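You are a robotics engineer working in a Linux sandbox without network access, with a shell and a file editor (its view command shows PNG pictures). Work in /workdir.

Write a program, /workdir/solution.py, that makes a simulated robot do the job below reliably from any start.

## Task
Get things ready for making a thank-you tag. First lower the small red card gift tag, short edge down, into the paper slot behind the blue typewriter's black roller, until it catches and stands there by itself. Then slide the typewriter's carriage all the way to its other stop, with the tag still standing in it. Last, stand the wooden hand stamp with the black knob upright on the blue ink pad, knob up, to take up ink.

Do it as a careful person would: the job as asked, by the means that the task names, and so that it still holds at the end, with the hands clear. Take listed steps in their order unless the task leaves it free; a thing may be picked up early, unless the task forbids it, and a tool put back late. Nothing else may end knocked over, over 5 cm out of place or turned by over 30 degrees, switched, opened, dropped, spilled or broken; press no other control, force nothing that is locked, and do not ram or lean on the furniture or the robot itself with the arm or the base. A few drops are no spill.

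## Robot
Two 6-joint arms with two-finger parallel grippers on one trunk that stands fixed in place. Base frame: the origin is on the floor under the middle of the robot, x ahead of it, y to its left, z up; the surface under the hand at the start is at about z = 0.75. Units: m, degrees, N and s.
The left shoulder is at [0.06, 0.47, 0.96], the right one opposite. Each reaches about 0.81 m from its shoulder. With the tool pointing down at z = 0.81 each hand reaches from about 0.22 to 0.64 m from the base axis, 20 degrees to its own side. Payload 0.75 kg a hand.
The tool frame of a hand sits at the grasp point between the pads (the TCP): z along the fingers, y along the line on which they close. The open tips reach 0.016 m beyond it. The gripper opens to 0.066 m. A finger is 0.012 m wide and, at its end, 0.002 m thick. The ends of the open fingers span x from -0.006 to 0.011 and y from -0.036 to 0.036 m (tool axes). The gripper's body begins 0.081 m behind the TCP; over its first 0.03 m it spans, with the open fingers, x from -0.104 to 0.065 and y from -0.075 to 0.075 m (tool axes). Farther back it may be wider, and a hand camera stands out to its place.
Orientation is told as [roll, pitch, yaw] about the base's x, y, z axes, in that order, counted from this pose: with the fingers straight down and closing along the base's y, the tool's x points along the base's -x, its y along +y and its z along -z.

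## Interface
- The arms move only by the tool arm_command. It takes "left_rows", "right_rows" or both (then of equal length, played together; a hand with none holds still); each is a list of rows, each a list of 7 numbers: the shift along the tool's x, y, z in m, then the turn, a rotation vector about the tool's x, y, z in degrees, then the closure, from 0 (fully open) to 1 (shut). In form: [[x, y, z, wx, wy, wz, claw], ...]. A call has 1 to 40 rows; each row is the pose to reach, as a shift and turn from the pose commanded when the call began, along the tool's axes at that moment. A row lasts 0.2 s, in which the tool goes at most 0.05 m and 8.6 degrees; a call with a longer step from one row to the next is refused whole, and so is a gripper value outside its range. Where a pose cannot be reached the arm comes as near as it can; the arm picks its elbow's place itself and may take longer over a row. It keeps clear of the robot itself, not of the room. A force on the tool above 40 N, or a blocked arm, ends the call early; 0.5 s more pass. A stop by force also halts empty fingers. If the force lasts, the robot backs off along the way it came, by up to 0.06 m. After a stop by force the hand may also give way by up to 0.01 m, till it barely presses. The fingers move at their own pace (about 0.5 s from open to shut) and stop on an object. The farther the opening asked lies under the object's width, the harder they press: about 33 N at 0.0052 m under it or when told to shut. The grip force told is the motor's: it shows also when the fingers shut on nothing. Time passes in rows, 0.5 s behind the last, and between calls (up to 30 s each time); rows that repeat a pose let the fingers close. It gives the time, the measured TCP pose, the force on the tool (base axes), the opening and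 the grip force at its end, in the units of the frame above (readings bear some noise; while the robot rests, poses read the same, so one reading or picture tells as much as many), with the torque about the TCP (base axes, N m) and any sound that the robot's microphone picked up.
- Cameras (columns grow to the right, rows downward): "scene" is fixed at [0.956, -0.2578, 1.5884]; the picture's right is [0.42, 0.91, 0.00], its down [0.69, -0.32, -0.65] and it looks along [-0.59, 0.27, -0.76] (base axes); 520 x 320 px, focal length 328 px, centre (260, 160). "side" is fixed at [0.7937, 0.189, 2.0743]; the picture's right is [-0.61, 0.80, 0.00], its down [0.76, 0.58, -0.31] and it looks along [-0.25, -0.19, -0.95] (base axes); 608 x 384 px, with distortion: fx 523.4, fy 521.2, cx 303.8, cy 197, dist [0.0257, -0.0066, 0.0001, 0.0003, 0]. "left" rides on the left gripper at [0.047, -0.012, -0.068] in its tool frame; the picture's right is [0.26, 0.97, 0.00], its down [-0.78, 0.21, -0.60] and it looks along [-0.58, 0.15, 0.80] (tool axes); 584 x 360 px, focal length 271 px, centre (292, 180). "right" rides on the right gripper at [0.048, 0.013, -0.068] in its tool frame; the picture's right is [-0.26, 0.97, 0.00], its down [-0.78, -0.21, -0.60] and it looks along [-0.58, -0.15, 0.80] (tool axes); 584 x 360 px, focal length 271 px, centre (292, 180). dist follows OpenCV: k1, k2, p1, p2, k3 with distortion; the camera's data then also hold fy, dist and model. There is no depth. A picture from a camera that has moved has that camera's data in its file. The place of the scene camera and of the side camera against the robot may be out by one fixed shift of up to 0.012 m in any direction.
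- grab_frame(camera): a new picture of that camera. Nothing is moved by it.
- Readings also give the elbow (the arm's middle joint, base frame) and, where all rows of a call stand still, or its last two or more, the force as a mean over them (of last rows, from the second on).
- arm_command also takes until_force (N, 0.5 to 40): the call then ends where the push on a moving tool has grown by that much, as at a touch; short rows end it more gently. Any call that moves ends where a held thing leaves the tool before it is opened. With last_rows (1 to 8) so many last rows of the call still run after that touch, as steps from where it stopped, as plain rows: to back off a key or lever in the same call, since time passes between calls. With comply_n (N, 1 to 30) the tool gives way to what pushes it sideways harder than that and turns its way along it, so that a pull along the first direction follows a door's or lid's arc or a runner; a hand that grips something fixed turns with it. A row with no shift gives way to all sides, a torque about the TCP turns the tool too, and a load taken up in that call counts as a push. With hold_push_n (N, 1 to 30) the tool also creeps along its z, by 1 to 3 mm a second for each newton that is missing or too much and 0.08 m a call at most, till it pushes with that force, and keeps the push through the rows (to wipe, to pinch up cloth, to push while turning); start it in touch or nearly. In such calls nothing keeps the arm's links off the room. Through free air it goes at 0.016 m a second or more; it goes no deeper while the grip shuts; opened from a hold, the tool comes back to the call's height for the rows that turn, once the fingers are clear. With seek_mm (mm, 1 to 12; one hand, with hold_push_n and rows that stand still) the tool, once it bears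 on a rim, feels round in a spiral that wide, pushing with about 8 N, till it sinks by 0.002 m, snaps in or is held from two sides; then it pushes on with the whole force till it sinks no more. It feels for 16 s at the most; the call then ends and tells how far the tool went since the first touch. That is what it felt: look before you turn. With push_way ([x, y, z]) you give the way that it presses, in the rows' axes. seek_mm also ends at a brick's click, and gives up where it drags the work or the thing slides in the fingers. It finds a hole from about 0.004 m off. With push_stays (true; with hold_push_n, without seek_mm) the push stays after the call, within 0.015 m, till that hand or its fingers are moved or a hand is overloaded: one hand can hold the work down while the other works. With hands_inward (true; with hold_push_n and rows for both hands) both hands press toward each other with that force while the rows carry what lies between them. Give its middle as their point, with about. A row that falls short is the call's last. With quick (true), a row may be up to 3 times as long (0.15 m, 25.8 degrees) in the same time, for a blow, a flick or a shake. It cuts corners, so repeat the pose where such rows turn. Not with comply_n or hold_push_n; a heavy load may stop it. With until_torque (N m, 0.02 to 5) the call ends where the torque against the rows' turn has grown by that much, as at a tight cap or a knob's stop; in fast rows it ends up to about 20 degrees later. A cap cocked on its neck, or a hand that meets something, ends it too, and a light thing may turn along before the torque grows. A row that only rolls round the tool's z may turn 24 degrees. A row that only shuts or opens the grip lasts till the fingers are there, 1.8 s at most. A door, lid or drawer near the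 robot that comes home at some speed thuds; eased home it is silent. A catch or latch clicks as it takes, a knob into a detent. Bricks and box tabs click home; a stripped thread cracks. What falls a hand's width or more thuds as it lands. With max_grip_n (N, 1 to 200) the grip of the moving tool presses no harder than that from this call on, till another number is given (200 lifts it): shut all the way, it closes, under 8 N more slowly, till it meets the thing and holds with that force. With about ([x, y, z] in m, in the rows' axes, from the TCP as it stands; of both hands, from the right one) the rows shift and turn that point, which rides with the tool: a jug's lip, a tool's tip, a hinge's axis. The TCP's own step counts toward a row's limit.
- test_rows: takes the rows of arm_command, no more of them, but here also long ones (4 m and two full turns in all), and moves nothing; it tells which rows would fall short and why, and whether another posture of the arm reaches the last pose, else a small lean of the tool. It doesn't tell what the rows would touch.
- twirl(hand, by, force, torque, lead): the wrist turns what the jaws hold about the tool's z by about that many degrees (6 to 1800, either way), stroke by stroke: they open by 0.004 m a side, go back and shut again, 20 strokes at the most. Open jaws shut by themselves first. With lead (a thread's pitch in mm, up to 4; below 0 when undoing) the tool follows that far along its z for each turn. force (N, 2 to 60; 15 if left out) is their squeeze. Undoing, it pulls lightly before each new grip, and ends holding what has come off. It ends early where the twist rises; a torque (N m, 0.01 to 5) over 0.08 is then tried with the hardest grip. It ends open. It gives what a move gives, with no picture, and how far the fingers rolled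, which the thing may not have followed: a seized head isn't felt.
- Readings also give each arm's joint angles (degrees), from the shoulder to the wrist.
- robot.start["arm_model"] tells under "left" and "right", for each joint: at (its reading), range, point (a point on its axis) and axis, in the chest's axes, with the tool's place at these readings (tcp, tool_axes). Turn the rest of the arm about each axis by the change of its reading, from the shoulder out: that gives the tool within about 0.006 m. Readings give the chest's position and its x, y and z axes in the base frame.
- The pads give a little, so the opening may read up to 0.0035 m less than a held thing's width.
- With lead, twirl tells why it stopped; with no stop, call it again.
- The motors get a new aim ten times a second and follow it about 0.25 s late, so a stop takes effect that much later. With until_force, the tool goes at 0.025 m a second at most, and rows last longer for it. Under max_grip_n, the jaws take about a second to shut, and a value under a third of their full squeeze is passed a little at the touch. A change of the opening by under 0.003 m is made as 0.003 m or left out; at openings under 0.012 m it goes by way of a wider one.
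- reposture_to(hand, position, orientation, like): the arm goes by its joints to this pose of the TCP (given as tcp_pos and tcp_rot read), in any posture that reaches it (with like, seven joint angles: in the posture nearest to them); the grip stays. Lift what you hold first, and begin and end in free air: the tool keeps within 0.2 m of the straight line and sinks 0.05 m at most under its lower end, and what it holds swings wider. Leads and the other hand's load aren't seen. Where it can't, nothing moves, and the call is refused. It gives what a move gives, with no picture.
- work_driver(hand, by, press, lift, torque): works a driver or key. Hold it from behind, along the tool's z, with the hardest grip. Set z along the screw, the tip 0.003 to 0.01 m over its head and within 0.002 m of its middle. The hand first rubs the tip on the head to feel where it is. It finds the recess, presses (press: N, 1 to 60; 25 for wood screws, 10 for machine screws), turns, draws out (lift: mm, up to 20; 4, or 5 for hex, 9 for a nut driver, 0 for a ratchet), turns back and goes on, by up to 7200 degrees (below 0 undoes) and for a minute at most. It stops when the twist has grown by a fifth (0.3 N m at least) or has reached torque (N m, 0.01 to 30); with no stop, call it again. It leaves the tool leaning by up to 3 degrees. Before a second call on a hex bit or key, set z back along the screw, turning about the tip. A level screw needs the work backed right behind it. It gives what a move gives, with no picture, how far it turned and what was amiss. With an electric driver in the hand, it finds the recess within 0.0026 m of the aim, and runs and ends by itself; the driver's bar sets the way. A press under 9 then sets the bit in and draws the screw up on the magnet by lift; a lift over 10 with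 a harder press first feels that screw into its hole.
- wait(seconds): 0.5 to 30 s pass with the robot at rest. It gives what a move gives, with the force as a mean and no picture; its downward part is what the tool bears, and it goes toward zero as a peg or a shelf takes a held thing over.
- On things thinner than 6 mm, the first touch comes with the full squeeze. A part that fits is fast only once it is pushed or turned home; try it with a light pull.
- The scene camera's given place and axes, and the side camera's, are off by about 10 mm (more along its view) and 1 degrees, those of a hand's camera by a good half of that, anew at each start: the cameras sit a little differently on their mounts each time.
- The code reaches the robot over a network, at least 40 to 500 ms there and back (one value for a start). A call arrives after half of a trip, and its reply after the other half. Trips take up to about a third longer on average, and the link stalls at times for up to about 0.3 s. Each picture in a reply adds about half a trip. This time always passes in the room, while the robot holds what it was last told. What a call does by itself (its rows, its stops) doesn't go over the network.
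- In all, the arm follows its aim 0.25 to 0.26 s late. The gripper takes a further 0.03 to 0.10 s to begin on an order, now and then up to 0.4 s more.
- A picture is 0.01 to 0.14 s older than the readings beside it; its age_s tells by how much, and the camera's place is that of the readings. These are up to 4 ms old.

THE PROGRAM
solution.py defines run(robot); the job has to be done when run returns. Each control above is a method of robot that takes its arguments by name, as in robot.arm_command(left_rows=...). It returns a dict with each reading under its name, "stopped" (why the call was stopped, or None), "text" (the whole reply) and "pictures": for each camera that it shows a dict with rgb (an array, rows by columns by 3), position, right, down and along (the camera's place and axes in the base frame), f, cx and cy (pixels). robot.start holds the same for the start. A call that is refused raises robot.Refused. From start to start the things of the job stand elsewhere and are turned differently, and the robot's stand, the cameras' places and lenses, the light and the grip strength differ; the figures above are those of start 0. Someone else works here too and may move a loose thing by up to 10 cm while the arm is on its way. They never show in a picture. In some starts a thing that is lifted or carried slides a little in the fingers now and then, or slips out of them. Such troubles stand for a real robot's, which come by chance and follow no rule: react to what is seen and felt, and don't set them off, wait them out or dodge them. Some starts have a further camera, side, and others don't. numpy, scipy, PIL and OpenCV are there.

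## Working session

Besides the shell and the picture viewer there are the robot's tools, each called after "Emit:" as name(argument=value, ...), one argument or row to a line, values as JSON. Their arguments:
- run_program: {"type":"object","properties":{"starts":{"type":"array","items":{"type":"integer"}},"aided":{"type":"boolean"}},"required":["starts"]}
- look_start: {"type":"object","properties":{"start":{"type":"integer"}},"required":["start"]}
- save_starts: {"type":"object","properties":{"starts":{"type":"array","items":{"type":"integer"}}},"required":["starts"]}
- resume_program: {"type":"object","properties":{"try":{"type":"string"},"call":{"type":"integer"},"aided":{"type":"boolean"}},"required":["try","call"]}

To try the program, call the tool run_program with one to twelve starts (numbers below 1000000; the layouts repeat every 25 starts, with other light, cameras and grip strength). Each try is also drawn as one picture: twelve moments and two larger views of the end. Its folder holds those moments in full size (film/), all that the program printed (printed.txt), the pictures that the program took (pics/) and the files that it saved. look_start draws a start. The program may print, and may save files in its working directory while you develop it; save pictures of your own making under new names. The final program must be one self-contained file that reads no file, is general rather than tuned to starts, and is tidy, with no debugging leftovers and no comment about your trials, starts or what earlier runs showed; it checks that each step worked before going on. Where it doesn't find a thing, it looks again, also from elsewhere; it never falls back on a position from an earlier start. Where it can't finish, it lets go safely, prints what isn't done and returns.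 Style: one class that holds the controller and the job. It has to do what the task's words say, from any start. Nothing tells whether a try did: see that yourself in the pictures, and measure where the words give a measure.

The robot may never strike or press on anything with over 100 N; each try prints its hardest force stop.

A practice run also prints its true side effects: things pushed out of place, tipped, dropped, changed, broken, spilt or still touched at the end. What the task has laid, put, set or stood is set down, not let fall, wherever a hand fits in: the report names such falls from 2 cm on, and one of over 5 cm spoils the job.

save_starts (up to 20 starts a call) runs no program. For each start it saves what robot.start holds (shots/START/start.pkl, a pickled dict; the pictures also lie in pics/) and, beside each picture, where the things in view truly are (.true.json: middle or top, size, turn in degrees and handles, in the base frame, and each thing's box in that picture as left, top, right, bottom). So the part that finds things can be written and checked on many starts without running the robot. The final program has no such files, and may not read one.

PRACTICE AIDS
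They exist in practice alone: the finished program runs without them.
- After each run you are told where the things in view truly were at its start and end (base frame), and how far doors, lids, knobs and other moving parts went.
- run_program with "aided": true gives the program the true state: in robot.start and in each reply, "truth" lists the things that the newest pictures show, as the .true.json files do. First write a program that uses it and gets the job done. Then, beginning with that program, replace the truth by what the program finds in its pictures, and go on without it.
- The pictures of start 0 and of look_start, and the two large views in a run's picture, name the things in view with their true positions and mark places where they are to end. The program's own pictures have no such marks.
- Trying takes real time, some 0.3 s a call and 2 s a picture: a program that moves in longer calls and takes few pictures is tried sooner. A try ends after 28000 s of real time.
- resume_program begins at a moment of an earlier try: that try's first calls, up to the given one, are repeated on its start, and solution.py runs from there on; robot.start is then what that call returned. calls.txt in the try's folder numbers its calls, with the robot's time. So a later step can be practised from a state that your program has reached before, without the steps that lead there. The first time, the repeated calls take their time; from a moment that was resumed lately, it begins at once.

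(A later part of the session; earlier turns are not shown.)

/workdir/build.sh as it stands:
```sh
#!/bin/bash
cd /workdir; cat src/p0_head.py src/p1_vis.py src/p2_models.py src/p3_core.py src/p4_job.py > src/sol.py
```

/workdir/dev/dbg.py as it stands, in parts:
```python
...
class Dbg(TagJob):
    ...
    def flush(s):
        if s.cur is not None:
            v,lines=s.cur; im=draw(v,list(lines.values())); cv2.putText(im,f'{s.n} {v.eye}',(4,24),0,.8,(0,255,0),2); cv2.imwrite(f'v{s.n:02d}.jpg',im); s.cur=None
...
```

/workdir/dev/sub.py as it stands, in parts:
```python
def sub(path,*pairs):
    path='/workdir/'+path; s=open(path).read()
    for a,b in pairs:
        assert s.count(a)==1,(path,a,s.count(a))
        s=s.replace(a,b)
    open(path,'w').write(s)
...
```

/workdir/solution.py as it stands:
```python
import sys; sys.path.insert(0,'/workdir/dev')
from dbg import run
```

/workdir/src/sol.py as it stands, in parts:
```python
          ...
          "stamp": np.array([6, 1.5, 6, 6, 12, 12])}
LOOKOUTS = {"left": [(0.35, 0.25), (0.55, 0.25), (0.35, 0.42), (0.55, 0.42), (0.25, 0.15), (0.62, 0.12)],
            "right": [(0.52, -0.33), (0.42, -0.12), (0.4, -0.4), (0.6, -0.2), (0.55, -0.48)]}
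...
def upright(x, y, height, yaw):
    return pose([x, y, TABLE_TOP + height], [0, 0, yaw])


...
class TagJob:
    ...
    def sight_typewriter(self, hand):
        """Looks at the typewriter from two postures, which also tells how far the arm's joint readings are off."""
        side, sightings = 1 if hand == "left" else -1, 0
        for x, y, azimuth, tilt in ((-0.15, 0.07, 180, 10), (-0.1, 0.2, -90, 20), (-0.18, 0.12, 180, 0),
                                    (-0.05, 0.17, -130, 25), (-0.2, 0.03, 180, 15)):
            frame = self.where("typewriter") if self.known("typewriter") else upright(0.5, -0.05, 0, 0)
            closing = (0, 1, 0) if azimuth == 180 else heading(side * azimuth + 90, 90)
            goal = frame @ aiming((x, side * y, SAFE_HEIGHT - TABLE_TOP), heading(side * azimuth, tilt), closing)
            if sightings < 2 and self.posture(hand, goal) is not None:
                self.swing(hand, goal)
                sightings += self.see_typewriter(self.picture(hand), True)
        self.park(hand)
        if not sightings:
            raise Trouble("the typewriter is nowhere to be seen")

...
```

View /workdir/runs/060_start93/film.png

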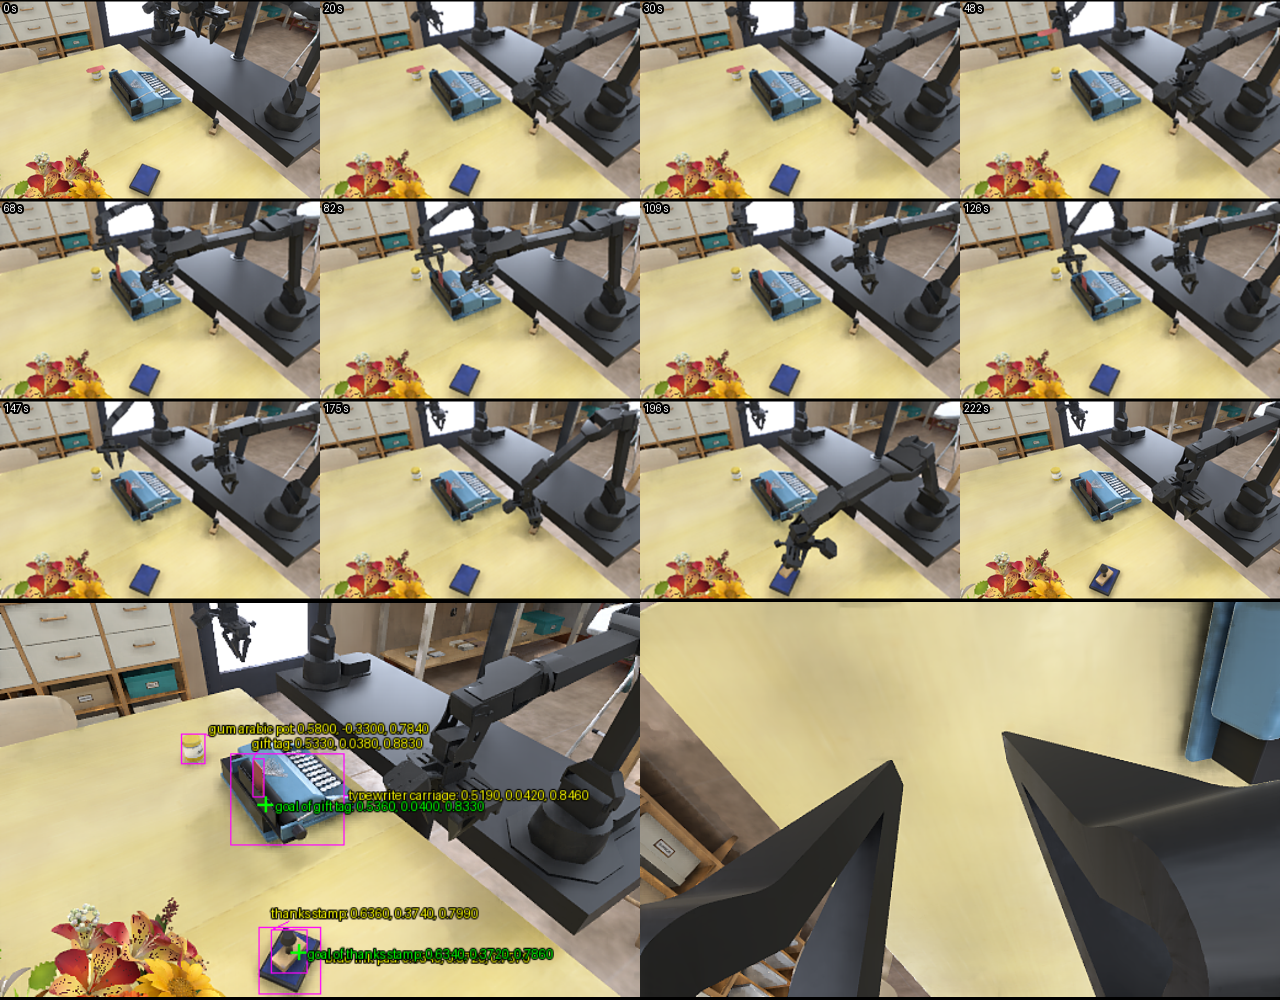

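```bash
cd /workdir && ls runs/060_start93 | grep -v '^v[0-9]' ; grep -n "tag \|stamp \|pad " runs/060_start93/log.txt | cut -c1-200 | head -90
```

```text
calls.txt
film
film.png
log.txt
pics
printed.txt
solution.py
views.pkl
11:   find tag        1.00 593.4 -341.2 819.0 rot  -0.1   0.0   0.3 | q   0.0  -0.0  10.7  -0.2   0.3  -0.5 | h 
12:   find pad        1.00 644.7 370.4 749.8 rot  -0.1   0.0  36.2 | q   0.0  -0.0  13.7  -0.4   0.4  -0.6 | h 
13:   find stamp      1.00 273.2 318.1 750.0 rot   0.0   0.0  27.8 | q   0.0  -0.0  13.6  -0.4   0.3  -0.6 | h 
17:   refi tag        1.00 573.7 -330.2 819.3 rot  -0.1   0.0  -0.3 | q   8.0  -4.8   0.5   1.1   0.1   0.1 | h 
18:   refi pad        0.77 633.9 378.3 747.9 rot  -0.0   0.0  35.3 | q   7.2  -7.0   3.6   1.1   0.6  -0.0 | h 
19:   find pad        0.00 633.6 377.3 749.7 rot  -0.1   0.0  35.4 | q   8.0  -4.8   0.5   1.1   0.1   0.1 | h 
20:   refi stamp      0.91 260.2 333.8 748.8 rot   0.1   0.0  22.8 | q   7.2  -7.2   4.6   1.1   0.6  -0.0 | h 
42:PIC 9 right take_tag seek
45:   refi tag        1.00 582.9 -325.9 819.2 rot  -0.1   0.0  -0.1 | q   0.3   0.1  -0.2   0.8  -1.5   2.2 | h   0.1   0.8   2.1   0.5   0.4   0.0
51:   refi tag        0.98 585.8 -325.5 819.3 rot  -0.0   0.1   0.1 | q   0.2   0.2  -0.2   0.8  -1.7   2.0 | h  -0.5   0.7   0.5   0.3   0.4  -0.0
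54:   refi tag        1.00 584.8 -326.1 819.3 rot  -0.0   0.1  -0.2 | q   0.2   0.2  -0.2   0.8  -1.7   2.0 | h  -0.5   0.7   0.7   0.3   0.3  -0.1
57:   refi tag        1.00 584.4 -326.3 819.3 rot   0.0   0.1   0.3 | q   0.2   0.2  -0.2   0.8  -1.7   2.0 | h  -0.6   0.9   0.8   0.4   0.3  -0.2
61:   refi tag        1.00  err   0.6   0.2  -0.2   0.3  -0.2   0.6 | foot  93.3 -280.0 105.0 tilt  56.7  -0.4  -0.4 | q   0.2   0.2  -0.2   0.8  -1.7   2.0 | h  -0.6   0.9   0.7   0.3   0.3  -0.2
69:   refi tag        0.99  err  -0.5   0.3  -0.3   0.4  -0.1  -0.8 | foot  -3.8 -85.4 196.1 tilt  -0.6  -1.9  -0.5 | q   0.2   0.2  -0.2   0.8  -1.7   2.0 | h  -0.5   0.9   0.8   0.3   0.3  -0.2
71:PIC 16 left lower_tag lower_to
74:   refi tag        0.98  err  -0.6   0.3   0.1   0.4  -0.2  -1.2 | foot  -5.3 -36.2 159.8 tilt  -0.8  -0.9  -0.2 | q  -0.1   0.2  -0.6  -1.2   0.2   0.5 | h   0.2   0.3   0.7   0.2   0.5  -0.1
75:PIC 17 right lower_tag lower_to
78:   refi tag        0.98  err  -0.6   0.3  -0.2   0.4  -0.1  -1.4 | foot  -5.2 -35.7 160.0 tilt  -0.5  -1.0  -0.1 | q   0.2   0.1  -0.1   0.8  -1.7   2.0 | h  -0.2   0.1   1.8   0.1   0.3  -0.1
80:PIC 18 left lower_tag lower_to
83:   refi tag        0.98  err  -0.4   0.3  -0.3   0.5  -0.1  -2.4 | foot  -0.3 -29.6 143.8 tilt   0.3  -1.1   0.2 | q  -0.1   0.2  -0.6  -1.2   0.2   0.5 | h   0.4   0.1   0.8   0.2   0.5  -0.1
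84:PIC 19 right lower_tag lower_to
87:   refi tag        1.00  err  -0.8   0.3  -0.3   0.4  -0.2  -1.4 | foot  -0.3 -29.4 143.6 tilt   0.3  -0.2   0.0 | q   0.2   0.1  -0.2   0.8  -1.7   2.0 | h  -0.4   0.4   1.5   0.2   0.3  -0.1
89:PIC 20 left lower_tag lower_to
92:   refi tag        0.98  err  -0.8   0.3  -0.3   0.5  -0.1  -1.6 | foot  -0.5 -24.6 130.7 tilt   0.2  -0.1   0.2 | q  -0.1   0.2  -0.6  -1.2   0.2   0.5 | h   0.3   0.2   0.8   0.1   0.5  -0.2
93:PIC 21 right lower_tag lower_to
96:   refi tag        1.00  err  -0.8   0.3  -0.3   0.4  -0.2  -1.4 | foot  -0.5 -24.5 130.8 tilt   0.3   0.0   0.2 | q   0.2   0.1  -0.2   0.8  -1.7   2.0 | h  -0.4   0.3   1.5   0.2   0.2  -0.0
98:PIC 22 left lower_tag lower_to
101:   refi tag        0.97  err  -1.0   0.3  -0.4   0.4  -0.2  -1.9 | foot  -1.4 -18.8 118.6 tilt   0.0  -0.4  -0.2 | q  -0.1   0.2  -0.6  -1.2   0.2   0.5 | h   0.2   0.2   0.8   0.1   0.5  -0.2
102:PIC 23 right lower_tag lower_to
105:   refi tag        1.00  err  -0.8   0.3  -0.5   0.4  -0.2  -1.5 | foot  -1.5 -18.2 118.7 tilt   0.1   0.1  -0.2 | q   0.2   0.2  -0.2   0.8  -1.7   2.0 | h  -0.4   0.1   1.6   0.2   0.2  -0.0
107:PIC 24 left lower_tag lower_to
110:   refi tag        0.98  err  -1.1   0.3   0.1   0.4  -0.2  -2.2 | foot  -1.8 -12.8 102.0 tilt  -0.2  -0.7   0.0 | q  -0.1   0.2  -0.6  -1.2   0.2   0.5 | h   0.2   0.2   0.8   0.1   0.5  -0.2
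111:PIC 25 right lower_tag lower_to
114:   refi tag        0.97  err  -0.9   0.3  -0.3   0.3  -0.2  -1.8 | foot  -1.9 -12.7 102.1 tilt  -0.2  -0.4  -0.1 | q   0.2   0.2  -0.2   0.8  -1.7   2.0 | h  -0.6   0.1   1.9   0.2   0.2  -0.1
116:PIC 26 left lower_tag lower_to
119:   refi tag        1.00  err   0.3   0.4  -1.5   0.4  -0.0  -1.9 | foot  -0.5  -2.8  83.2 tilt  -0.4   0.0   0.2 | q  -0.1   0.2  -0.6  -1.2   0.2   0.5 | h   0.2   0.1   0.7   0.1   0.5  -0.1
120:PIC 27 right lower_tag lower_to
123:   refi tag        1.00  err  -1.1   0.3  -1.3   0.5  -0.0  -1.4 | foot  -0.5  -2.2  83.3 tilt  -0.5   0.7   0.4 | q   0.1   0.1  -0.1   0.8  -1.7   2.0 | h   0.5   0.4   1.7   0.2   0.4   0.0
134:   refi tag        0.98  err  -2.8  -0.0  -1.0  -0.4  -3.7  -0.1 | foot  -0.1  -2.4  82.4 tilt   3.2   0.6   0.0 | q   0.2   0.1  -0.2   0.8  -1.8   2.0 | h   1.1   0.4   1.0   0.3   0.0  -0.3
139:   refi pad        1.00 639.3 376.7 748.3 rot   0.0   0.0  36.2 | q  -0.1   0.3  -0.6  -1.2   0.1   0.4 | h  -0.2   0.5   0.8   0.2   0.4  -0.2
144:   refi stamp      0.94 266.4 325.1 749.3 rot   0.1   0.0  27.7 | q  -0.1  -0.2  -0.2  -1.2   0.1   0.7 | h   2.2   0.9   1.8  -0.2   0.9   0.2
186:   refi tag        0.99  err  -3.2  -0.5  -1.3  -0.4  -3.6  -0.5 | foot  -0.6  -3.2  82.1 tilt   3.1   0.3  -0.0 | q   0.2   0.1  -0.2   0.8  -1.7   1.8 | h  -0.6  -0.7   1.7   0.2   0.2  -0.1
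192:   refi pad        1.00 633.5 378.2 746.9 rot   0.2   0.0  36.0 | q  -0.1  -0.2  -0.2  -1.1   0.1   0.7 | h   2.0   0.9   1.6  -0.1   0.7   0.2
197:   refi stamp      0.94 266.4 325.1 749.4 rot   0.1   0.1  28.6 | q  -0.1  -0.2  -0.2  -1.1   0.1   0.7 | h   1.5   1.6   0.8   0.0   1.1   0.3
203:   refi stamp      0.94 267.9 323.8 750.4 rot   0.0   0.1  27.7 | q  -0.1   0.1  -0.6  -1.1   0.2   0.6 | h   0.9   2.0   2.7   0.1   1.0   0.4
206:   refi stamp      0.80 269.0 323.8 750.5 rot   0.0   0.1  28.3 | q  -0.1   0.1  -0.7  -1.1   0.3   0.6 | h   0.9   1.9   3.3   0.1   1.0   0.4
209:   refi stamp      0.82 268.8 323.3 750.4 rot   0.0   0.1  28.0 | q  -0.1   0.1  -0.6  -1.1   0.2   0.6 | h   0.9   2.0   3.2   0.0   0.9   0.4
215:   refi stamp      0.98 292.7 312.1 945.2 rot   1.5  -0.9  29.6 err  -1.7   1.3   0.2   1.4  -0.9   0.9 | q  -0.1   0.1  -0.6  -1.1   0.2   0.6 | h   0.9   2.0   3.2   0.0   0.9   0.4
218:   refi stamp      0.97 609.0 392.6 935.8 rot  -0.7  -1.3 -160.4 err  -1.5   1.5   0.2   1.6  -0.9   0.1 | q  -0.1   0.1  -0.6  -1.1   0.2   0.6 | h   0.9   2.0   3.2  -0.0   0.9   0.4
223:   refi stamp      0.98 613.2 392.3 845.9 rot  -0.3  -0.2 -159.1 err  -1.5   1.5   0.2   1.7  -0.9   0.2 | q  -0.1   0.1  -0.6  -1.1   0.2   0.6 | h   0.9   2.0   3.2  -0.0   0.9   0.4
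224:   refi pad        0.99 636.8 376.3 746.6 rot   0.2   0.0  36.0 | q  -0.1   0.1  -0.6  -1.1   0.2   0.6 | h  -1.5   1.0   3.4   0.0   0.7   0.4
227:   refi stamp      0.98 625.1 383.0 809.9 rot  -0.4  -0.5 -158.9 err  -1.4   1.5   0.2   1.7  -0.9   0.2 | q  -0.1   0.1  -0.6  -1.1   0.2   0.6 | h  -1.5   1.0   3.4   0.0   0.7   0.4
228:   refi pad        0.98 635.6 376.9 746.5 rot   0.2  -0.0  35.9 | q  -0.1   0.2  -0.6  -1.1   0.2   0.6 | h  -1.2   0.9   3.9   0.0   0.5   0.3
231:   refi stamp      0.96 638.3 376.7 774.1 rot   0.3   0.1 -159.2 err  -1.4   1.6   0.1   1.7  -1.0   0.2 | q  -0.1   0.2  -0.6  -1.1   0.2   0.6 | h  -1.2   0.9   3.9   0.0   0.5   0.3
232:   refi pad        0.96 635.2 376.9 746.4 rot   0.1  -0.1  35.9 | q  -0.1   0.2  -0.6  -1.1   0.3   0.6 | h  -0.7   0.6   3.9  -0.1   0.2   0.3
242:   refi pad        0.99 638.8 376.3 746.4 rot   0.1  -0.1  36.1 | q  -0.1   0.2  -0.7  -1.1   0.4   0.6 | h   1.9  -0.1   4.3   0.1   0.3   0.3
246:   refi stamp      0.99 638.2 377.4 761.8 rot   0.4  -0.3 -159.3 | q  -0.1   0.2  -0.6  -1.1   0.3   0.6 | h   2.1  -0.2   4.5   0.0   0.4   0.3
255:   refi tag        0.99  err  -3.4  -0.6  -1.3  -0.5  -3.8  -0.4 | foot  -0.6  -3.2  82.1 tilt   3.3   0.3  -0.1 | q   0.1   0.1  -0.2   0.7  -1.7   1.8 | h  -0.2  -0.3   1.5   0.2   0.1  -0.1
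```

```bash
cd /workdir && cat dev/dbg.py; cat dev/x_moved.py
```

```text
import sys,pickle,traceback; sys.path.insert(0,'/workdir/src')
import sol; from sol import *
f=lambda v,n=1:' '.join(f'{a:5.{n}f}' for a in v)
def draw(v,lines,g=0.75):
    im=(255*(v.rgb[...,::-1]/255)**g).astype(np.uint8); im=cv2.resize(im,None,fx=2,fy=2,interpolation=cv2.INTER_CUBIC)
    for px,c in lines:
        for p in px: cv2.circle(im,tuple(int(round(a*8)) for a in (p+.5)*2-.5),9,c,-1,cv2.LINE_AA,3)
    return im
class Dbg(TagJob):
    def __init__(s,robot):
        s.L=open('log.txt','w'); s.n=0; s.depth=0; s.views=[]; s.cur=None
        super().__init__(robot)
    def log(s,*a): print(*a,file=s.L,flush=True)
    def note(s,r):
        super().note(r)
        t=r.get('text','')
        extra=[l for l in t.split('\n') if l and not l.startswith(('time','left_','right_','chest','truth','left joints','right joints','stops so far'))]
        if extra and s.n: s.log('   TEXT',extra[:4])
    def flush(s):
        if s.cur is not None:
            v,lines=s.cur; im=draw(v,list(lines.values())); cv2.putText(im,f'{s.n} {v.eye}',(4,24),0,.8,(0,255,0),2); cv2.imwrite(f'v{s.n:02d}.jpg',im); s.cur=None
    def picture(s,c):
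        s.flush(); v=super().picture(c); s.n+=1; s.cur=(v,{}); s.log(f'PIC {s.n} {c}',*[x.name for x in traceback.extract_stack()[-6:-1] if x.name not in ('w','persist','run','<genexpr>','picture','watch_typewriter','check_hold','insert_tag','ink_stamp','slide_carriage','take_stamp_early')][-2:])
        s.views.append(dict(cam=c,rgb=v.rgb.astype(np.uint8),f=v.f,centre=v.centre,stated=v.stated,beliefs=s.beliefs(),widths={h:a.width for h,a in s.arms.items()},angles={h:a.angles for h,a in s.arms.items()}))
        return v
    def rel(s,name):
        b=s.bodies[name]; W=s.where(name); out=f'{f(W[:3,3]*1000)} rot {f(Rotation.from_matrix(W[:3,:3]).as_euler("xyz",degrees=True))}' if name!='tag' or b.parent is None else ''
        if name in HANDS: out='eye '+f(s.error[s.bodies[name+' eye'].slot])
        if name=='carriage': out=f'travel {(inverse(s.where("typewriter"))@W)[1,3]*1000:.1f}'
        if name in('tag','stamp') and b.parent and s.known(name): out+=' err '+f(s.error[b.slot])
        if name=='tag' and b.parent and s.known('carriage'):
            T=inverse(s.where('carriage'))@W; out+=' | foot '+f(apply(T,[0.05,0,0])*1000)+' tilt '+f(np.degrees([T[0,0],T[1,0],T[0,1]]))
        return out
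    def said(s,kind,view,name,sh):
        h=view.eye.split()[0]; b=s.bodies[h+' arm' if h in HANDS else view.eye]
        s.log(f'   {kind} {name:10s} {sh:.2f}',s.rel(name) if s.known(name) else '','| q',f(s.error[b.slot]),'| h',f(s.error[s.bodies[h].slot]) if h in HANDS else '')
        if s.known(name) and s.cur is not None and view is s.cur[0]: s.cur[1][name]=(s.outline_of(view,name).pixels,(0,255,0) if sh else (255,0,255))
    def fit(s,view,name,*a,**k):
        sh=super().fit(view,name,*a,**k)
        if not s.depth: s.said('fit ',view,name,sh)
        return sh
    def refit(s,view,name,*a,**k):
        s.depth+=1; sh=super().refit(view,name,*a,**k); s.depth-=1; s.said('refi',view,name,sh); return sh
    def haul(s,h,goal,*a,**k):
        r=super().haul(h,goal,*a,**k); s.rep(h,goal,'haul'); return r
    def find(s,view,name,*a,**k):
        s.depth+=1; sh=super().find(view,name,*a,**k); s.depth-=1; s.said('find',view,name,sh); return sh
    def rep(s,h,goal,tag):
        arm=s.arms[h]
        s.log(h[0],tag,f(goal[:3,3]*1000,0),'| e',f((s.where(h)-goal)[:3,3]*1000),f'{gap(s.where(h),goal)[1]:.1f}','| q',f(arm.angles,0),'| lag',f(arm.angles-arm.aim,2),'| F',f(arm.force,0),('M '+f(s.reply[h+'_torque'],2)) if tag=='haul' else '',f"t {s.reply['time']:.0f}",(s.reply['stopped'] or '')[:70])
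    def glide(s,h,goal,*a,**k):
        r=super().glide(h,goal,*a,**k); s.rep(h,goal,'glide'); return r
    def swing(s,h,goal,*a,**k):
        r=super().swing(h,goal,*a,**k); s.rep(h,goal if goal is not None else s.where(h),'swing'); return r
    def plan_grasp(s,t):
        b=super().plan_grasp(t); T=s.where('stamp')@b[1] if b[1] is not None else None
        s.log('PLAN',t,round(b[0],1),T is not None and (round(np.degrees(np.arccos(min(1,-T[2,2])))*-np.sign(T[2,0])),f(b[2],0))); return b
    def regroup(s,a):
        s.log('REGROUP',repr(getattr(s,'last',''))); return super().regroup(a)
    def persist(s,step):
        def w():
            try: return step()
            except Exception as e: s.last=e; s.log('TROUBLE',repr(e),[x.name for x in traceback.extract_tb(e.__traceback__)][1:]); print(f'[{step.__name__} pic {s.n}]',end=' '); raise
        s.log('STEP',step.__name__); return super().persist(w)
    def relax(s,h):
        w=s.where(h); r=super().relax(h); s.rep(h,w,'relax'); return r
    def grip(s,h,w,**k):
        r=super().grip(h,w,**k); s.log(h[0],'grip',w,s.arms[h].width,s.reply[h+'_grasp_force'],'F',f(s.arms[h].force,0),s.reply['stopped'] or ''); return r
def run(robot):
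    j=Dbg(robot)
    try: j.run()
    except Exception as e: traceback.print_exc(file=j.L); print('FAILED',repr(e),[x.name for x in traceback.extract_tb(e.__traceback__)][2:])
    finally:
        j.flush(); j.L.close(); pickle.dump(dict(views=j.views,start={k:v for k,v in robot.start.items()}),open('views.pkl','wb'))
from dbg import *
class M(Dbg):
    def __init__(s,r):
        super().__init__(r); s.did=set(); s.rng=np.random.default_rng(int(abs(r.start['left_tcp_pos'][0])*1e5))
    def corrupt(s,name,far,turn,lo=0,hi=360):
        if name in s.did: return
        s.did.add(name); b=s.bodies[name]; a=np.radians(s.rng.uniform(lo,hi)); d=s.rng.uniform(0.4,1)*far
        b.anchor=pose((d*np.cos(a),d*np.sin(a),0))@b.anchor@pose(turn=(0,0,np.radians(s.rng.uniform(-turn,turn))))
        print('corrupt',name,round(d,3),round(np.degrees(a)),end='; '); s.log('CORRUPT',name,d,a)
    def seek(s,hand,name):
        super().seek(hand,name)
        if name=='tag': s.corrupt('tag',0.08,20,200,380)
    def take_stamp(s):
        s.corrupt('stamp',0.09,30,20,160); super().take_stamp()
    def set_stamp(s):
        s.corrupt('pad',0.09,30,20,160); super().set_stamp()
    def lower_tag(s):
        s.corrupt('typewriter',0.06,6); super().lower_tag()
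def run(robot):
    j=M(robot)
    try: j.run()
    except Exception as e: traceback.print_exc(file=j.L); print('FAILED',repr(e),[x.name for x in traceback.extract_tb(e.__traceback__)][2:])
    finally:
        j.flush(); j.L.close(); pickle.dump(dict(views=j.views,start={k:v for k,v in robot.start.items()}),open('views.pkl','wb'))
```

```bash
cd /workdir && cat > dev/trouble_scan.py <<'E'
import glob,re,numpy as np
n=0
for run in sorted(glob.glob('/workdir/runs/0[2-6]*')):
    if run.split('/')[-1][:3] in ('058','059'): continue
    try: L=open(run+'/log.txt').read().split('\n')
    except: continue
    pos={'tag':[], 'stamp':[], 'pad':[]}; held={'tag':[], 'stamp':[]}; lifted=set()
    for l in L:
        m=re.match(r'\s+(find|refi|fit )\s*(tag|stamp|pad)\s+([\d.]+)\s+(.*)',l)
        if not m or float(m[3])<0.75: continue
        rest=m[4].replace('-',' -')
        if 'err' in rest:
            e=[float(v) for v in rest.split('err')[1].split('|')[0].split()]
            lifted.add(m[2])
            if m[2]=='stamp' or ('foot' in rest and len(held['tag'])<13): held[m[2]].append(e)
        elif m[2] not in lifted:
            pos[m[2]].append([float(v) for v in rest.split()[:2]])
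    n+=1; out=[]
    for k,v in pos.items():
        if len(v)>1:
            d=np.linalg.norm(np.diff(v,axis=0),axis=1).max()
            if d>30: out.append(f'{k} moved {d:.0f}')
    for k,v in held.items():
        if len(v)>1:
            d=np.abs(np.diff(v,axis=0)); 
            if d[:,:3].max()>4 or d[:,3:].max()>5: out.append(f'{k} slid {d.max(axis=0).round(1)}')
    if out: print(run.split('/')[-1],out)
print(n)
E
python3 dev/trouble_scan.py
```

```text
023_start14 ['tag slid [4.7 0.5 4.4 0.5 0.6 4.7]']
023_start20 ['pad moved 40']
024_start45 ['tag slid [21.8  1.4 13.   0.9  0.4  1.5]']
026_start45 ['tag slid [5.3 0.2 1.  0.6 0.6 6.7]']
027_start29 ['stamp moved 1075']
027_start30 ['stamp moved 32', 'pad moved 33']
046_start61 ['stamp moved 31']
046_start64 ['stamp slid [0.1 8.8 2.8 9.  0.3 0.5]']
046_start68 ['stamp slid [0.7 5.6 1.9 2.7 5.  0.5]']
057_start80 ['tag slid [3.6 0.2 2.  0.6 0.8 5.5]']
060_start85 ['tag moved 53']
110
```

```bash
cd /workdir && sed -n 1,62p runs/060_start85/log.txt | cut -c1-190; echo; grep -n "stamp" runs/046_start64/log.txt | cut -c1-170 | tail -18
```

```text
STEP survey
l swing   390   480  1000 | e   1.7  -1.3  -8.9 1.5 | q    -1     8    95    -0    94    -1 | lag  0.18  1.65 -0.15  0.08 -0.00  0.09 | F    14    -1     2  t 2 
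PIC 1 left survey
   fit  left       0.99 eye   5.7   3.1 -11.9  -0.2   0.2   0.3 | q   0.0   0.0   0.0   0.0   0.0   0.0 | h   0.0   0.0   0.0   0.0   0.0   0.0
r swing   390  -400  1000 | e   1.7   1.1 -12.1 2.2 | q    11     9    94     2    94    11 | lag  0.28  2.28 -0.28 -0.26  0.19  0.44 | F    17     3     2  t 5 
PIC 2 right survey
   fit  right      0.87 eye  -0.4   1.9   1.5   0.1   0.5   0.6 | q   0.0   0.0   0.0   0.0   0.0   0.0 | h   0.0   0.0   0.0   0.0   0.0   0.0
PIC 3 scene survey look_round
   find typewriter 0.91 453.7 -75.5 749.9 rot  -0.0  -0.0   0.3 | q   0.0  -0.0   3.0   0.3   0.5  -0.3 | h 
   fit  carriage   0.96 travel 0.3 | q  -0.0  -0.0  11.9  -0.5   0.2  -0.2 | h 
   find tag        0.95 494.8 -371.0 751.0 rot  -0.1   0.1   0.5 | q  -0.0  -0.1  12.6  -0.8   0.7  -0.5 | h 
   find pad        0.69 542.5 176.2 749.8 rot   0.0   0.0  44.6 | q  -0.0  -0.1  14.4  -0.9   0.7  -0.5 | h 
   find stamp      0.95 276.1 213.2 749.6 rot   0.0   0.1  69.0 | q  -0.0  -0.1  17.1  -1.0   0.9  -0.6 | h 
PIC 4 side survey look_round
   fit  typewriter 0.96 477.9 -56.8 748.9 rot   0.2  -0.0   0.4 | q  -0.1   0.9   6.3   0.1  -0.3  -0.2 | h 
   fit  carriage   0.90 travel -0.6 | q  -3.4  -2.7   4.5   0.3  -0.0  -0.2 | h 
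   refi tag        1.00 528.0 -329.5 752.1 rot  -0.1   0.1   1.6 | q  -2.8  -2.5   1.9   0.4  -0.0  -0.2 | h 
   refi pad        0.91 544.4 186.8 748.8 rot   0.1  -0.0  44.4 | q  -4.0  -3.2   3.0   0.5   0.1  -0.2 | h 
   refi stamp      0.81 282.8 217.6 749.6 rot   0.2   0.0  69.5 | q  -5.4  -2.8   5.4   0.2   0.3  -0.4 | h 
l swing   382   145   999 | e  -2.1   5.0  -6.1 1.4 | q    39    12    90    16    68   -55 | lag -0.29  0.13  0.80 -0.14  0.49  0.06 | F   -12    10    -2  t 15 
PIC 5 left survey sight_typewriter
   fit  typewriter 0.97 489.4 -45.0 748.9 rot   0.2  -0.1   0.3 | q   1.0   0.2   0.1  -3.0  -1.5  -0.3 | h  -0.1  -0.2   0.4  -0.2   0.1   0.0
   fit  carriage   0.97 travel -0.1 | q   1.3   0.2   0.1  -3.2  -1.6  -0.2 | h  -0.2  -0.2   0.4  -0.2   0.2   0.0
l swing   309    72   999 | e  -0.3   2.5  -5.8 0.7 | q    56    23    71     3    88    58 | lag -0.31  0.04  1.05  0.40 -0.48 -0.50 | F   -10    18    -7  t 19 
PIC 6 left survey sight_typewriter
   fit  typewriter 0.92 489.8 -48.1 748.9 rot   0.3  -0.1   0.2 | q   1.4   0.4  -0.2  -3.0  -1.6  -0.1 | h   0.3   0.3   1.0  -0.3   0.4  -0.1
   fit  carriage   0.94 travel -0.0 | q   1.2   0.4  -0.2  -2.9  -1.5  -0.3 | h   0.1   0.2   1.1  -0.3   0.4  -0.1
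l swing   380   420  1000 | e   1.0  -1.3 -10.0 1.9 | q     8    -4   107     3    79     9 | lag  0.29  1.87 -0.11 -0.16  0.13  0.20 | F    17    -3     2  t 23 
r swing   340  -119   998 | e  -1.1  -4.4  -5.7 1.2 | q    48    23    71     7    93    47 | lag -0.22  0.15  0.94 -0.14  0.18 -0.32 | F   -11   -14    -4  t 25 
PIC 7 right survey sight_typewriter
   fit  typewriter 0.93 486.1 -48.7 749.0 rot   0.3  -0.1  -0.1 | q  -1.3   0.0  -0.1   2.6   1.2  -5.1 | h  -0.4  -0.2  -0.4  -0.1   0.4  -0.1
   fit  carriage   0.99 travel -0.2 | q  -1.3   0.0  -0.1   2.6   1.1  -5.2 | h  -0.4  -0.3  -0.3  -0.1   0.3  -0.1
r swing   386  -249   998 | e   0.1   0.4 -14.6 2.5 | q    27     4   102    17    67   -65 | lag  0.10  2.20 -0.12 -0.17  0.37  0.31 | F    15     8     2  t 29 
PIC 8 right survey sight_typewriter
   fit  typewriter 0.96 484.5 -49.8 749.3 rot   0.2  -0.0  -0.3 | q  -1.3  -0.0  -0.1   2.8   1.5  -5.0 | h   0.4  -1.1   0.7  -0.1   0.0  -0.2
   fit  carriage   0.91 travel -0.0 | q  -1.4  -0.0  -0.0   2.9   1.5  -5.1 | h   1.0  -0.9   0.7  -0.1  -0.1  -0.2
r glide   385  -250  1000 | e   0.7  -0.1   0.7 0.1 | q    27     3   100    17    70   -64 | lag  0.06  2.13  0.81  0.06 -0.20 -0.19 | F     1     2    -9  t 31 
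r swing   380  -420  1000 | e   1.9   1.7 -10.6 1.5 | q    10    -3   107    -3    76    14 | lag  0.13  1.74  0.13  0.18 -0.49 -0.36 | F    16     4     1  t 33 
STEP insert_tag
r swing   445  -347  1000 | e  -4.3  -3.1  -4.8 1.3 | q    19     8    93    -3    75     7 | lag -0.21 -0.05  0.96 -0.05  0.23  0.48 | F   -13    -5    -3  t 35 
PIC 9 right take_tag seek
   fit  typewriter 0.95 484.9 -49.5 749.6 rot   0.1  -0.1  -0.5 | q  -1.4   0.2  -0.5   2.9   1.8  -4.9 | h  -0.1  -0.5   2.2   0.1   0.1  -0.0
   fit  carriage   0.97 travel 0.0 | q  -1.4   0.2  -0.4   2.9   1.6  -4.8 | h  -0.5  -0.2   3.7   0.0   0.1  -0.2
   refi tag        0.00 530.1 -326.8 752.2 rot  -0.1   0.1   0.7 | q  -1.4   0.2  -0.4   2.9   1.6  -4.8 | h  -0.5  -0.2   3.7   0.0   0.1  -0.2
   find tag        1.00 527.2 -331.3 817.7 rot  -0.0  -0.0  -0.6 | q  -1.4   0.1  -0.5   2.9   1.6  -4.8 | h  -0.5  -0.3   3.3   0.0   0.1  -0.2
r swing   417  -389   962 | e   1.1   0.4   0.3 0.4 | q    -5    -3   155   -45   -60   113 | lag  0.06  0.12 -0.26 -0.12  0.07 -0.21 | F     1     4     9  t 43 
r grip 0.032 0.032 0.1 F     1    -0     4 
r glide   417  -389   862 | e   2.7  -0.8   2.1 0.6 | q    -5    27   154   -38   -82    94 | lag -0.00 -0.37  0.55 -0.19  0.76  0.10 | F    -6     0    12  t 46 
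r glide   417  -389   862 | e   0.2   0.0  -0.6 0.3 | q    -5    28   154   -38   -84    94 | lag  0.04  0.29 -0.33  0.22 -0.02 -0.21 | F     7    -4     8  t 48 
PIC 10 right take_tag
   refi tag        0.98 527.1 -332.3 818.0 rot  -0.1  -0.1  -0.9 | q  -1.2   0.1  -0.1   2.8   1.4  -4.5 | h  -0.2  -1.3   1.0   0.3   0.2  -0.0
r glide   451  -371   829 | e   0.9  -0.5   0.2 0.3 | q     1    37   145   -31   -83    94 | lag -0.13  0.16  0.60  0.10 -0.35  0.19 | F    -6    -2    10  t 50 
PIC 11 right take_tag
   refi tag        1.00 526.2 -332.9 817.9 rot  -0.0  -0.2  -1.0 | q  -1.2   0.1  -0.1   2.8   1.4  -4.5 | h  -0.1  -1.3   1.1   0.4   0.2  -0.0
r glide   485  -352   822 | e   0.6  -0.2   0.2 0.1 | q     6    39   138   -27   -79    96 | lag -0.17  0.10  0.56  0.02 -0.21 -0.27 | F    -7    -2    10  t 52 
PIC 12 right take_tag
   refi tag        1.00 525.7 -332.7 818.0 rot  -0.1  -0.1  -0.8 | q  -1.2   0.1  -0.2   2.8   1.4  -4.5 | h  -0.1  -1.1   1.2   0.3   0.2  -0.0
r grip 0 0.001 32.9 F    -5    -2    10 
r glide   487  -352   873 | e  -1.4   2.1  -1.3 0.6 | q     6    28   140   -29   -71   100 | lag -0.08  2.41 -0.30 -0.38 -0.55 -0.01 | F     7     2   -15  t 57 
PIC 13 right take_tag
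   refi tag        1.00  err   1.1   0.2  -0.2   0.4  -0.2   0.4 | foot  93.0 -278.6 106.8 tilt  56.7   0.3  -0.9 | q  -1.2   0.1  -0.2   2.8   1.4  -4.5 | h  -0.1  -1.1   1.2   0.3   0.2  -
r glide   486  -350  1040 | e  -1.2   0.1   1.2 0.2 | q     6    -7   137   -45   -39   126 | lag -0.03  1.97  0.80  0.01 -0.47 -0.17 | F     2     1   -10  t 60 

154:PIC 31 left take_stamp
155:   refi stamp      0.97 344.0 216.3 748.7 rot  -0.0  -0.0 166.1 | q   0.8   0.1   0.0  -2.2   0.5   1.4 | h   1.8   0.3   2.0  -0.1   0.4   0.1
157:PIC 32 left take_stamp
158:   refi stamp      0.97 344.0 215.7 748.9 rot  -0.0  -0.0 166.0 | q   0.8   0.2  -0.1  -2.2   0.5   1.4 | h   1.8   0.4   2.4  -0.1   0.4   0.1
160:PIC 33 left take_stamp
161:   refi stamp      0.97 343.6 215.5 748.9 rot   0.0   0.0 165.8 | q   0.8   0.2  -0.1  -2.2   0.6   1.4 | h   1.8   0.4   2.3  -0.2   0.4   0.1
166:PIC 34 left take_stamp
167:   refi stamp      0.95 342.4 215.6 947.1 rot   2.0   0.6 166.0 err   0.9  -1.6  -0.7   1.6   0.3   0.4 | q   0.8   0.2  -0.1  -2.2   0.6   1.3 | h   1.8   0.4   2.3 
200:STEP ink_stamp
202:PIC 39 left set_stamp
203:   refi stamp      0.92 471.9 321.0 941.4 rot   7.7  -0.4 -108.4 err   1.0 -10.4  -3.5  10.6  -0.0   0.4 | q   0.8   0.2  -0.1  -2.2   0.6   1.3 | h   1.8   0.4   2.3
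205:PIC 40 left set_stamp
206:   refi stamp      0.92 480.6 317.8 853.8 rot   0.0   0.0 -107.2 err   1.0 -10.5  -3.6  10.8  -0.0   0.6 | q   0.8   0.2  -0.1  -2.2   0.6   1.3 | h   1.8   0.4   2.3
209:PIC 41 left set_stamp
210:   refi stamp      0.93 471.1 319.2 816.5 rot   0.3   0.3 -108.3 err   1.0 -10.7  -3.9  11.0   0.2   0.1 | q   0.8   0.2  -0.1  -2.2   0.6   1.3 | h   0.6  -0.0   1.3
213:PIC 42 left set_stamp
214:   refi stamp      0.94 464.3 322.1 774.6 rot  -0.1  -0.1 -108.5 err   1.1 -10.8  -4.0  11.1   0.2  -0.1 | q   0.8   0.2  -0.1  -2.2   0.6   1.3 | h   0.6   0.1   1.2
231:   refi stamp      0.98 465.8 323.4 762.8 rot   0.2   0.1 -107.6 | q   0.7   0.1   0.0  -2.1   0.6   1.3 | h   0.8  -0.8   2.9  -0.2   0.2   0.1
```

```bash
cd /workdir && cp -r src src_v6 && cat > /tmp/e.py <<'E'
import sys; sys.path.insert(0,'/workdir/dev')
from sub import sub
sub('src/p0_head.py',('''LOOKOUTS = {"left"''','''AHEAD = (0.5, 0)  # where the hands begin to look for the typewriter if no fixed camera shows it
LOOKOUTS = {"left"'''))
sub('src/p3_core.py',('upright(0.5, -0.05, 0, 0)','upright(*AHEAD, 0, 0)'))
E
grep -ln "upright(0.5, -0.05" src/p*.py; grep -ln "^LOOKOUTS" src/p*.py; python3 /tmp/e.py; ./build.sh; grep -n "AHEAD" src/sol.py
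cat > dev/x_blind.py <<'E'
from dbg import *
class M(Dbg):
    def __init__(s,r):
        super().__init__(r); s.fixed_cameras=[]
def run(robot):
    j=M(robot)
    try: j.run()
    except Exception as e: traceback.print_exc(file=j.L); print('FAILED',repr(e),[x.name for x in traceback.extract_tb(e.__traceback__)][2:])
    finally:
        j.flush(); j.L.close(); pickle.dump(dict(views=j.views,start={k:v for k,v in robot.start.items()}),open('views.pkl','wb'))
E
printf "import sys; sys.path.insert(0,'/workdir/dev')\nfrom x_blind import run\n" > solution.py
```

```text
src/p4_job.py
src/p0_head.py
50:AHEAD = (0.5, 0)  # where the hands begin to look for the typewriter if no fixed camera shows itTraceback (most recent call last):
  File "/tmp/e.py", line 5, in <module>
    sub('src/p3_core.py',('upright(0.5, -0.05, 0, 0)','upright(*AHEAD, 0, 0)'))
    ~~~^^^^^^^^^^^^^^^^^^^^^^^^^^^^^^^^^^^^^^^^^^^^^^^^^^^^^^^^^^^^^^^^^^^^^^^^
  File "/workdir/dev/sub.py", line 4, in sub
    assert s.count(a)==1,(path,a,s.count(a))
           ^^^^^^^^^^^^^
AssertionError: ('/workdir/src/p3_core.py', 'upright(0.5, -0.05, 0, 0)', 0)
```

```bash
cd /workdir && python3 - <<'E'
import sys; sys.path.insert(0,'/workdir/dev')
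from sub import sub
sub('src/p4_job.py',('upright(0.5, -0.05, 0, 0)','upright(*AHEAD, 0, 0)'))
E
./build.sh; grep -n "AHEAD" src/sol.py; cat solution.py
```

```text
50:AHEAD = (0.5, 0)  # where the hands begin to look for the typewriter if no fixed camera shows it
920:            frame = self.where("typewriter") if self.known("typewriter") else upright(*AHEAD, 0, 0)
import sys; sys.path.insert(0,'/workdir/dev')
from x_blind import run
```

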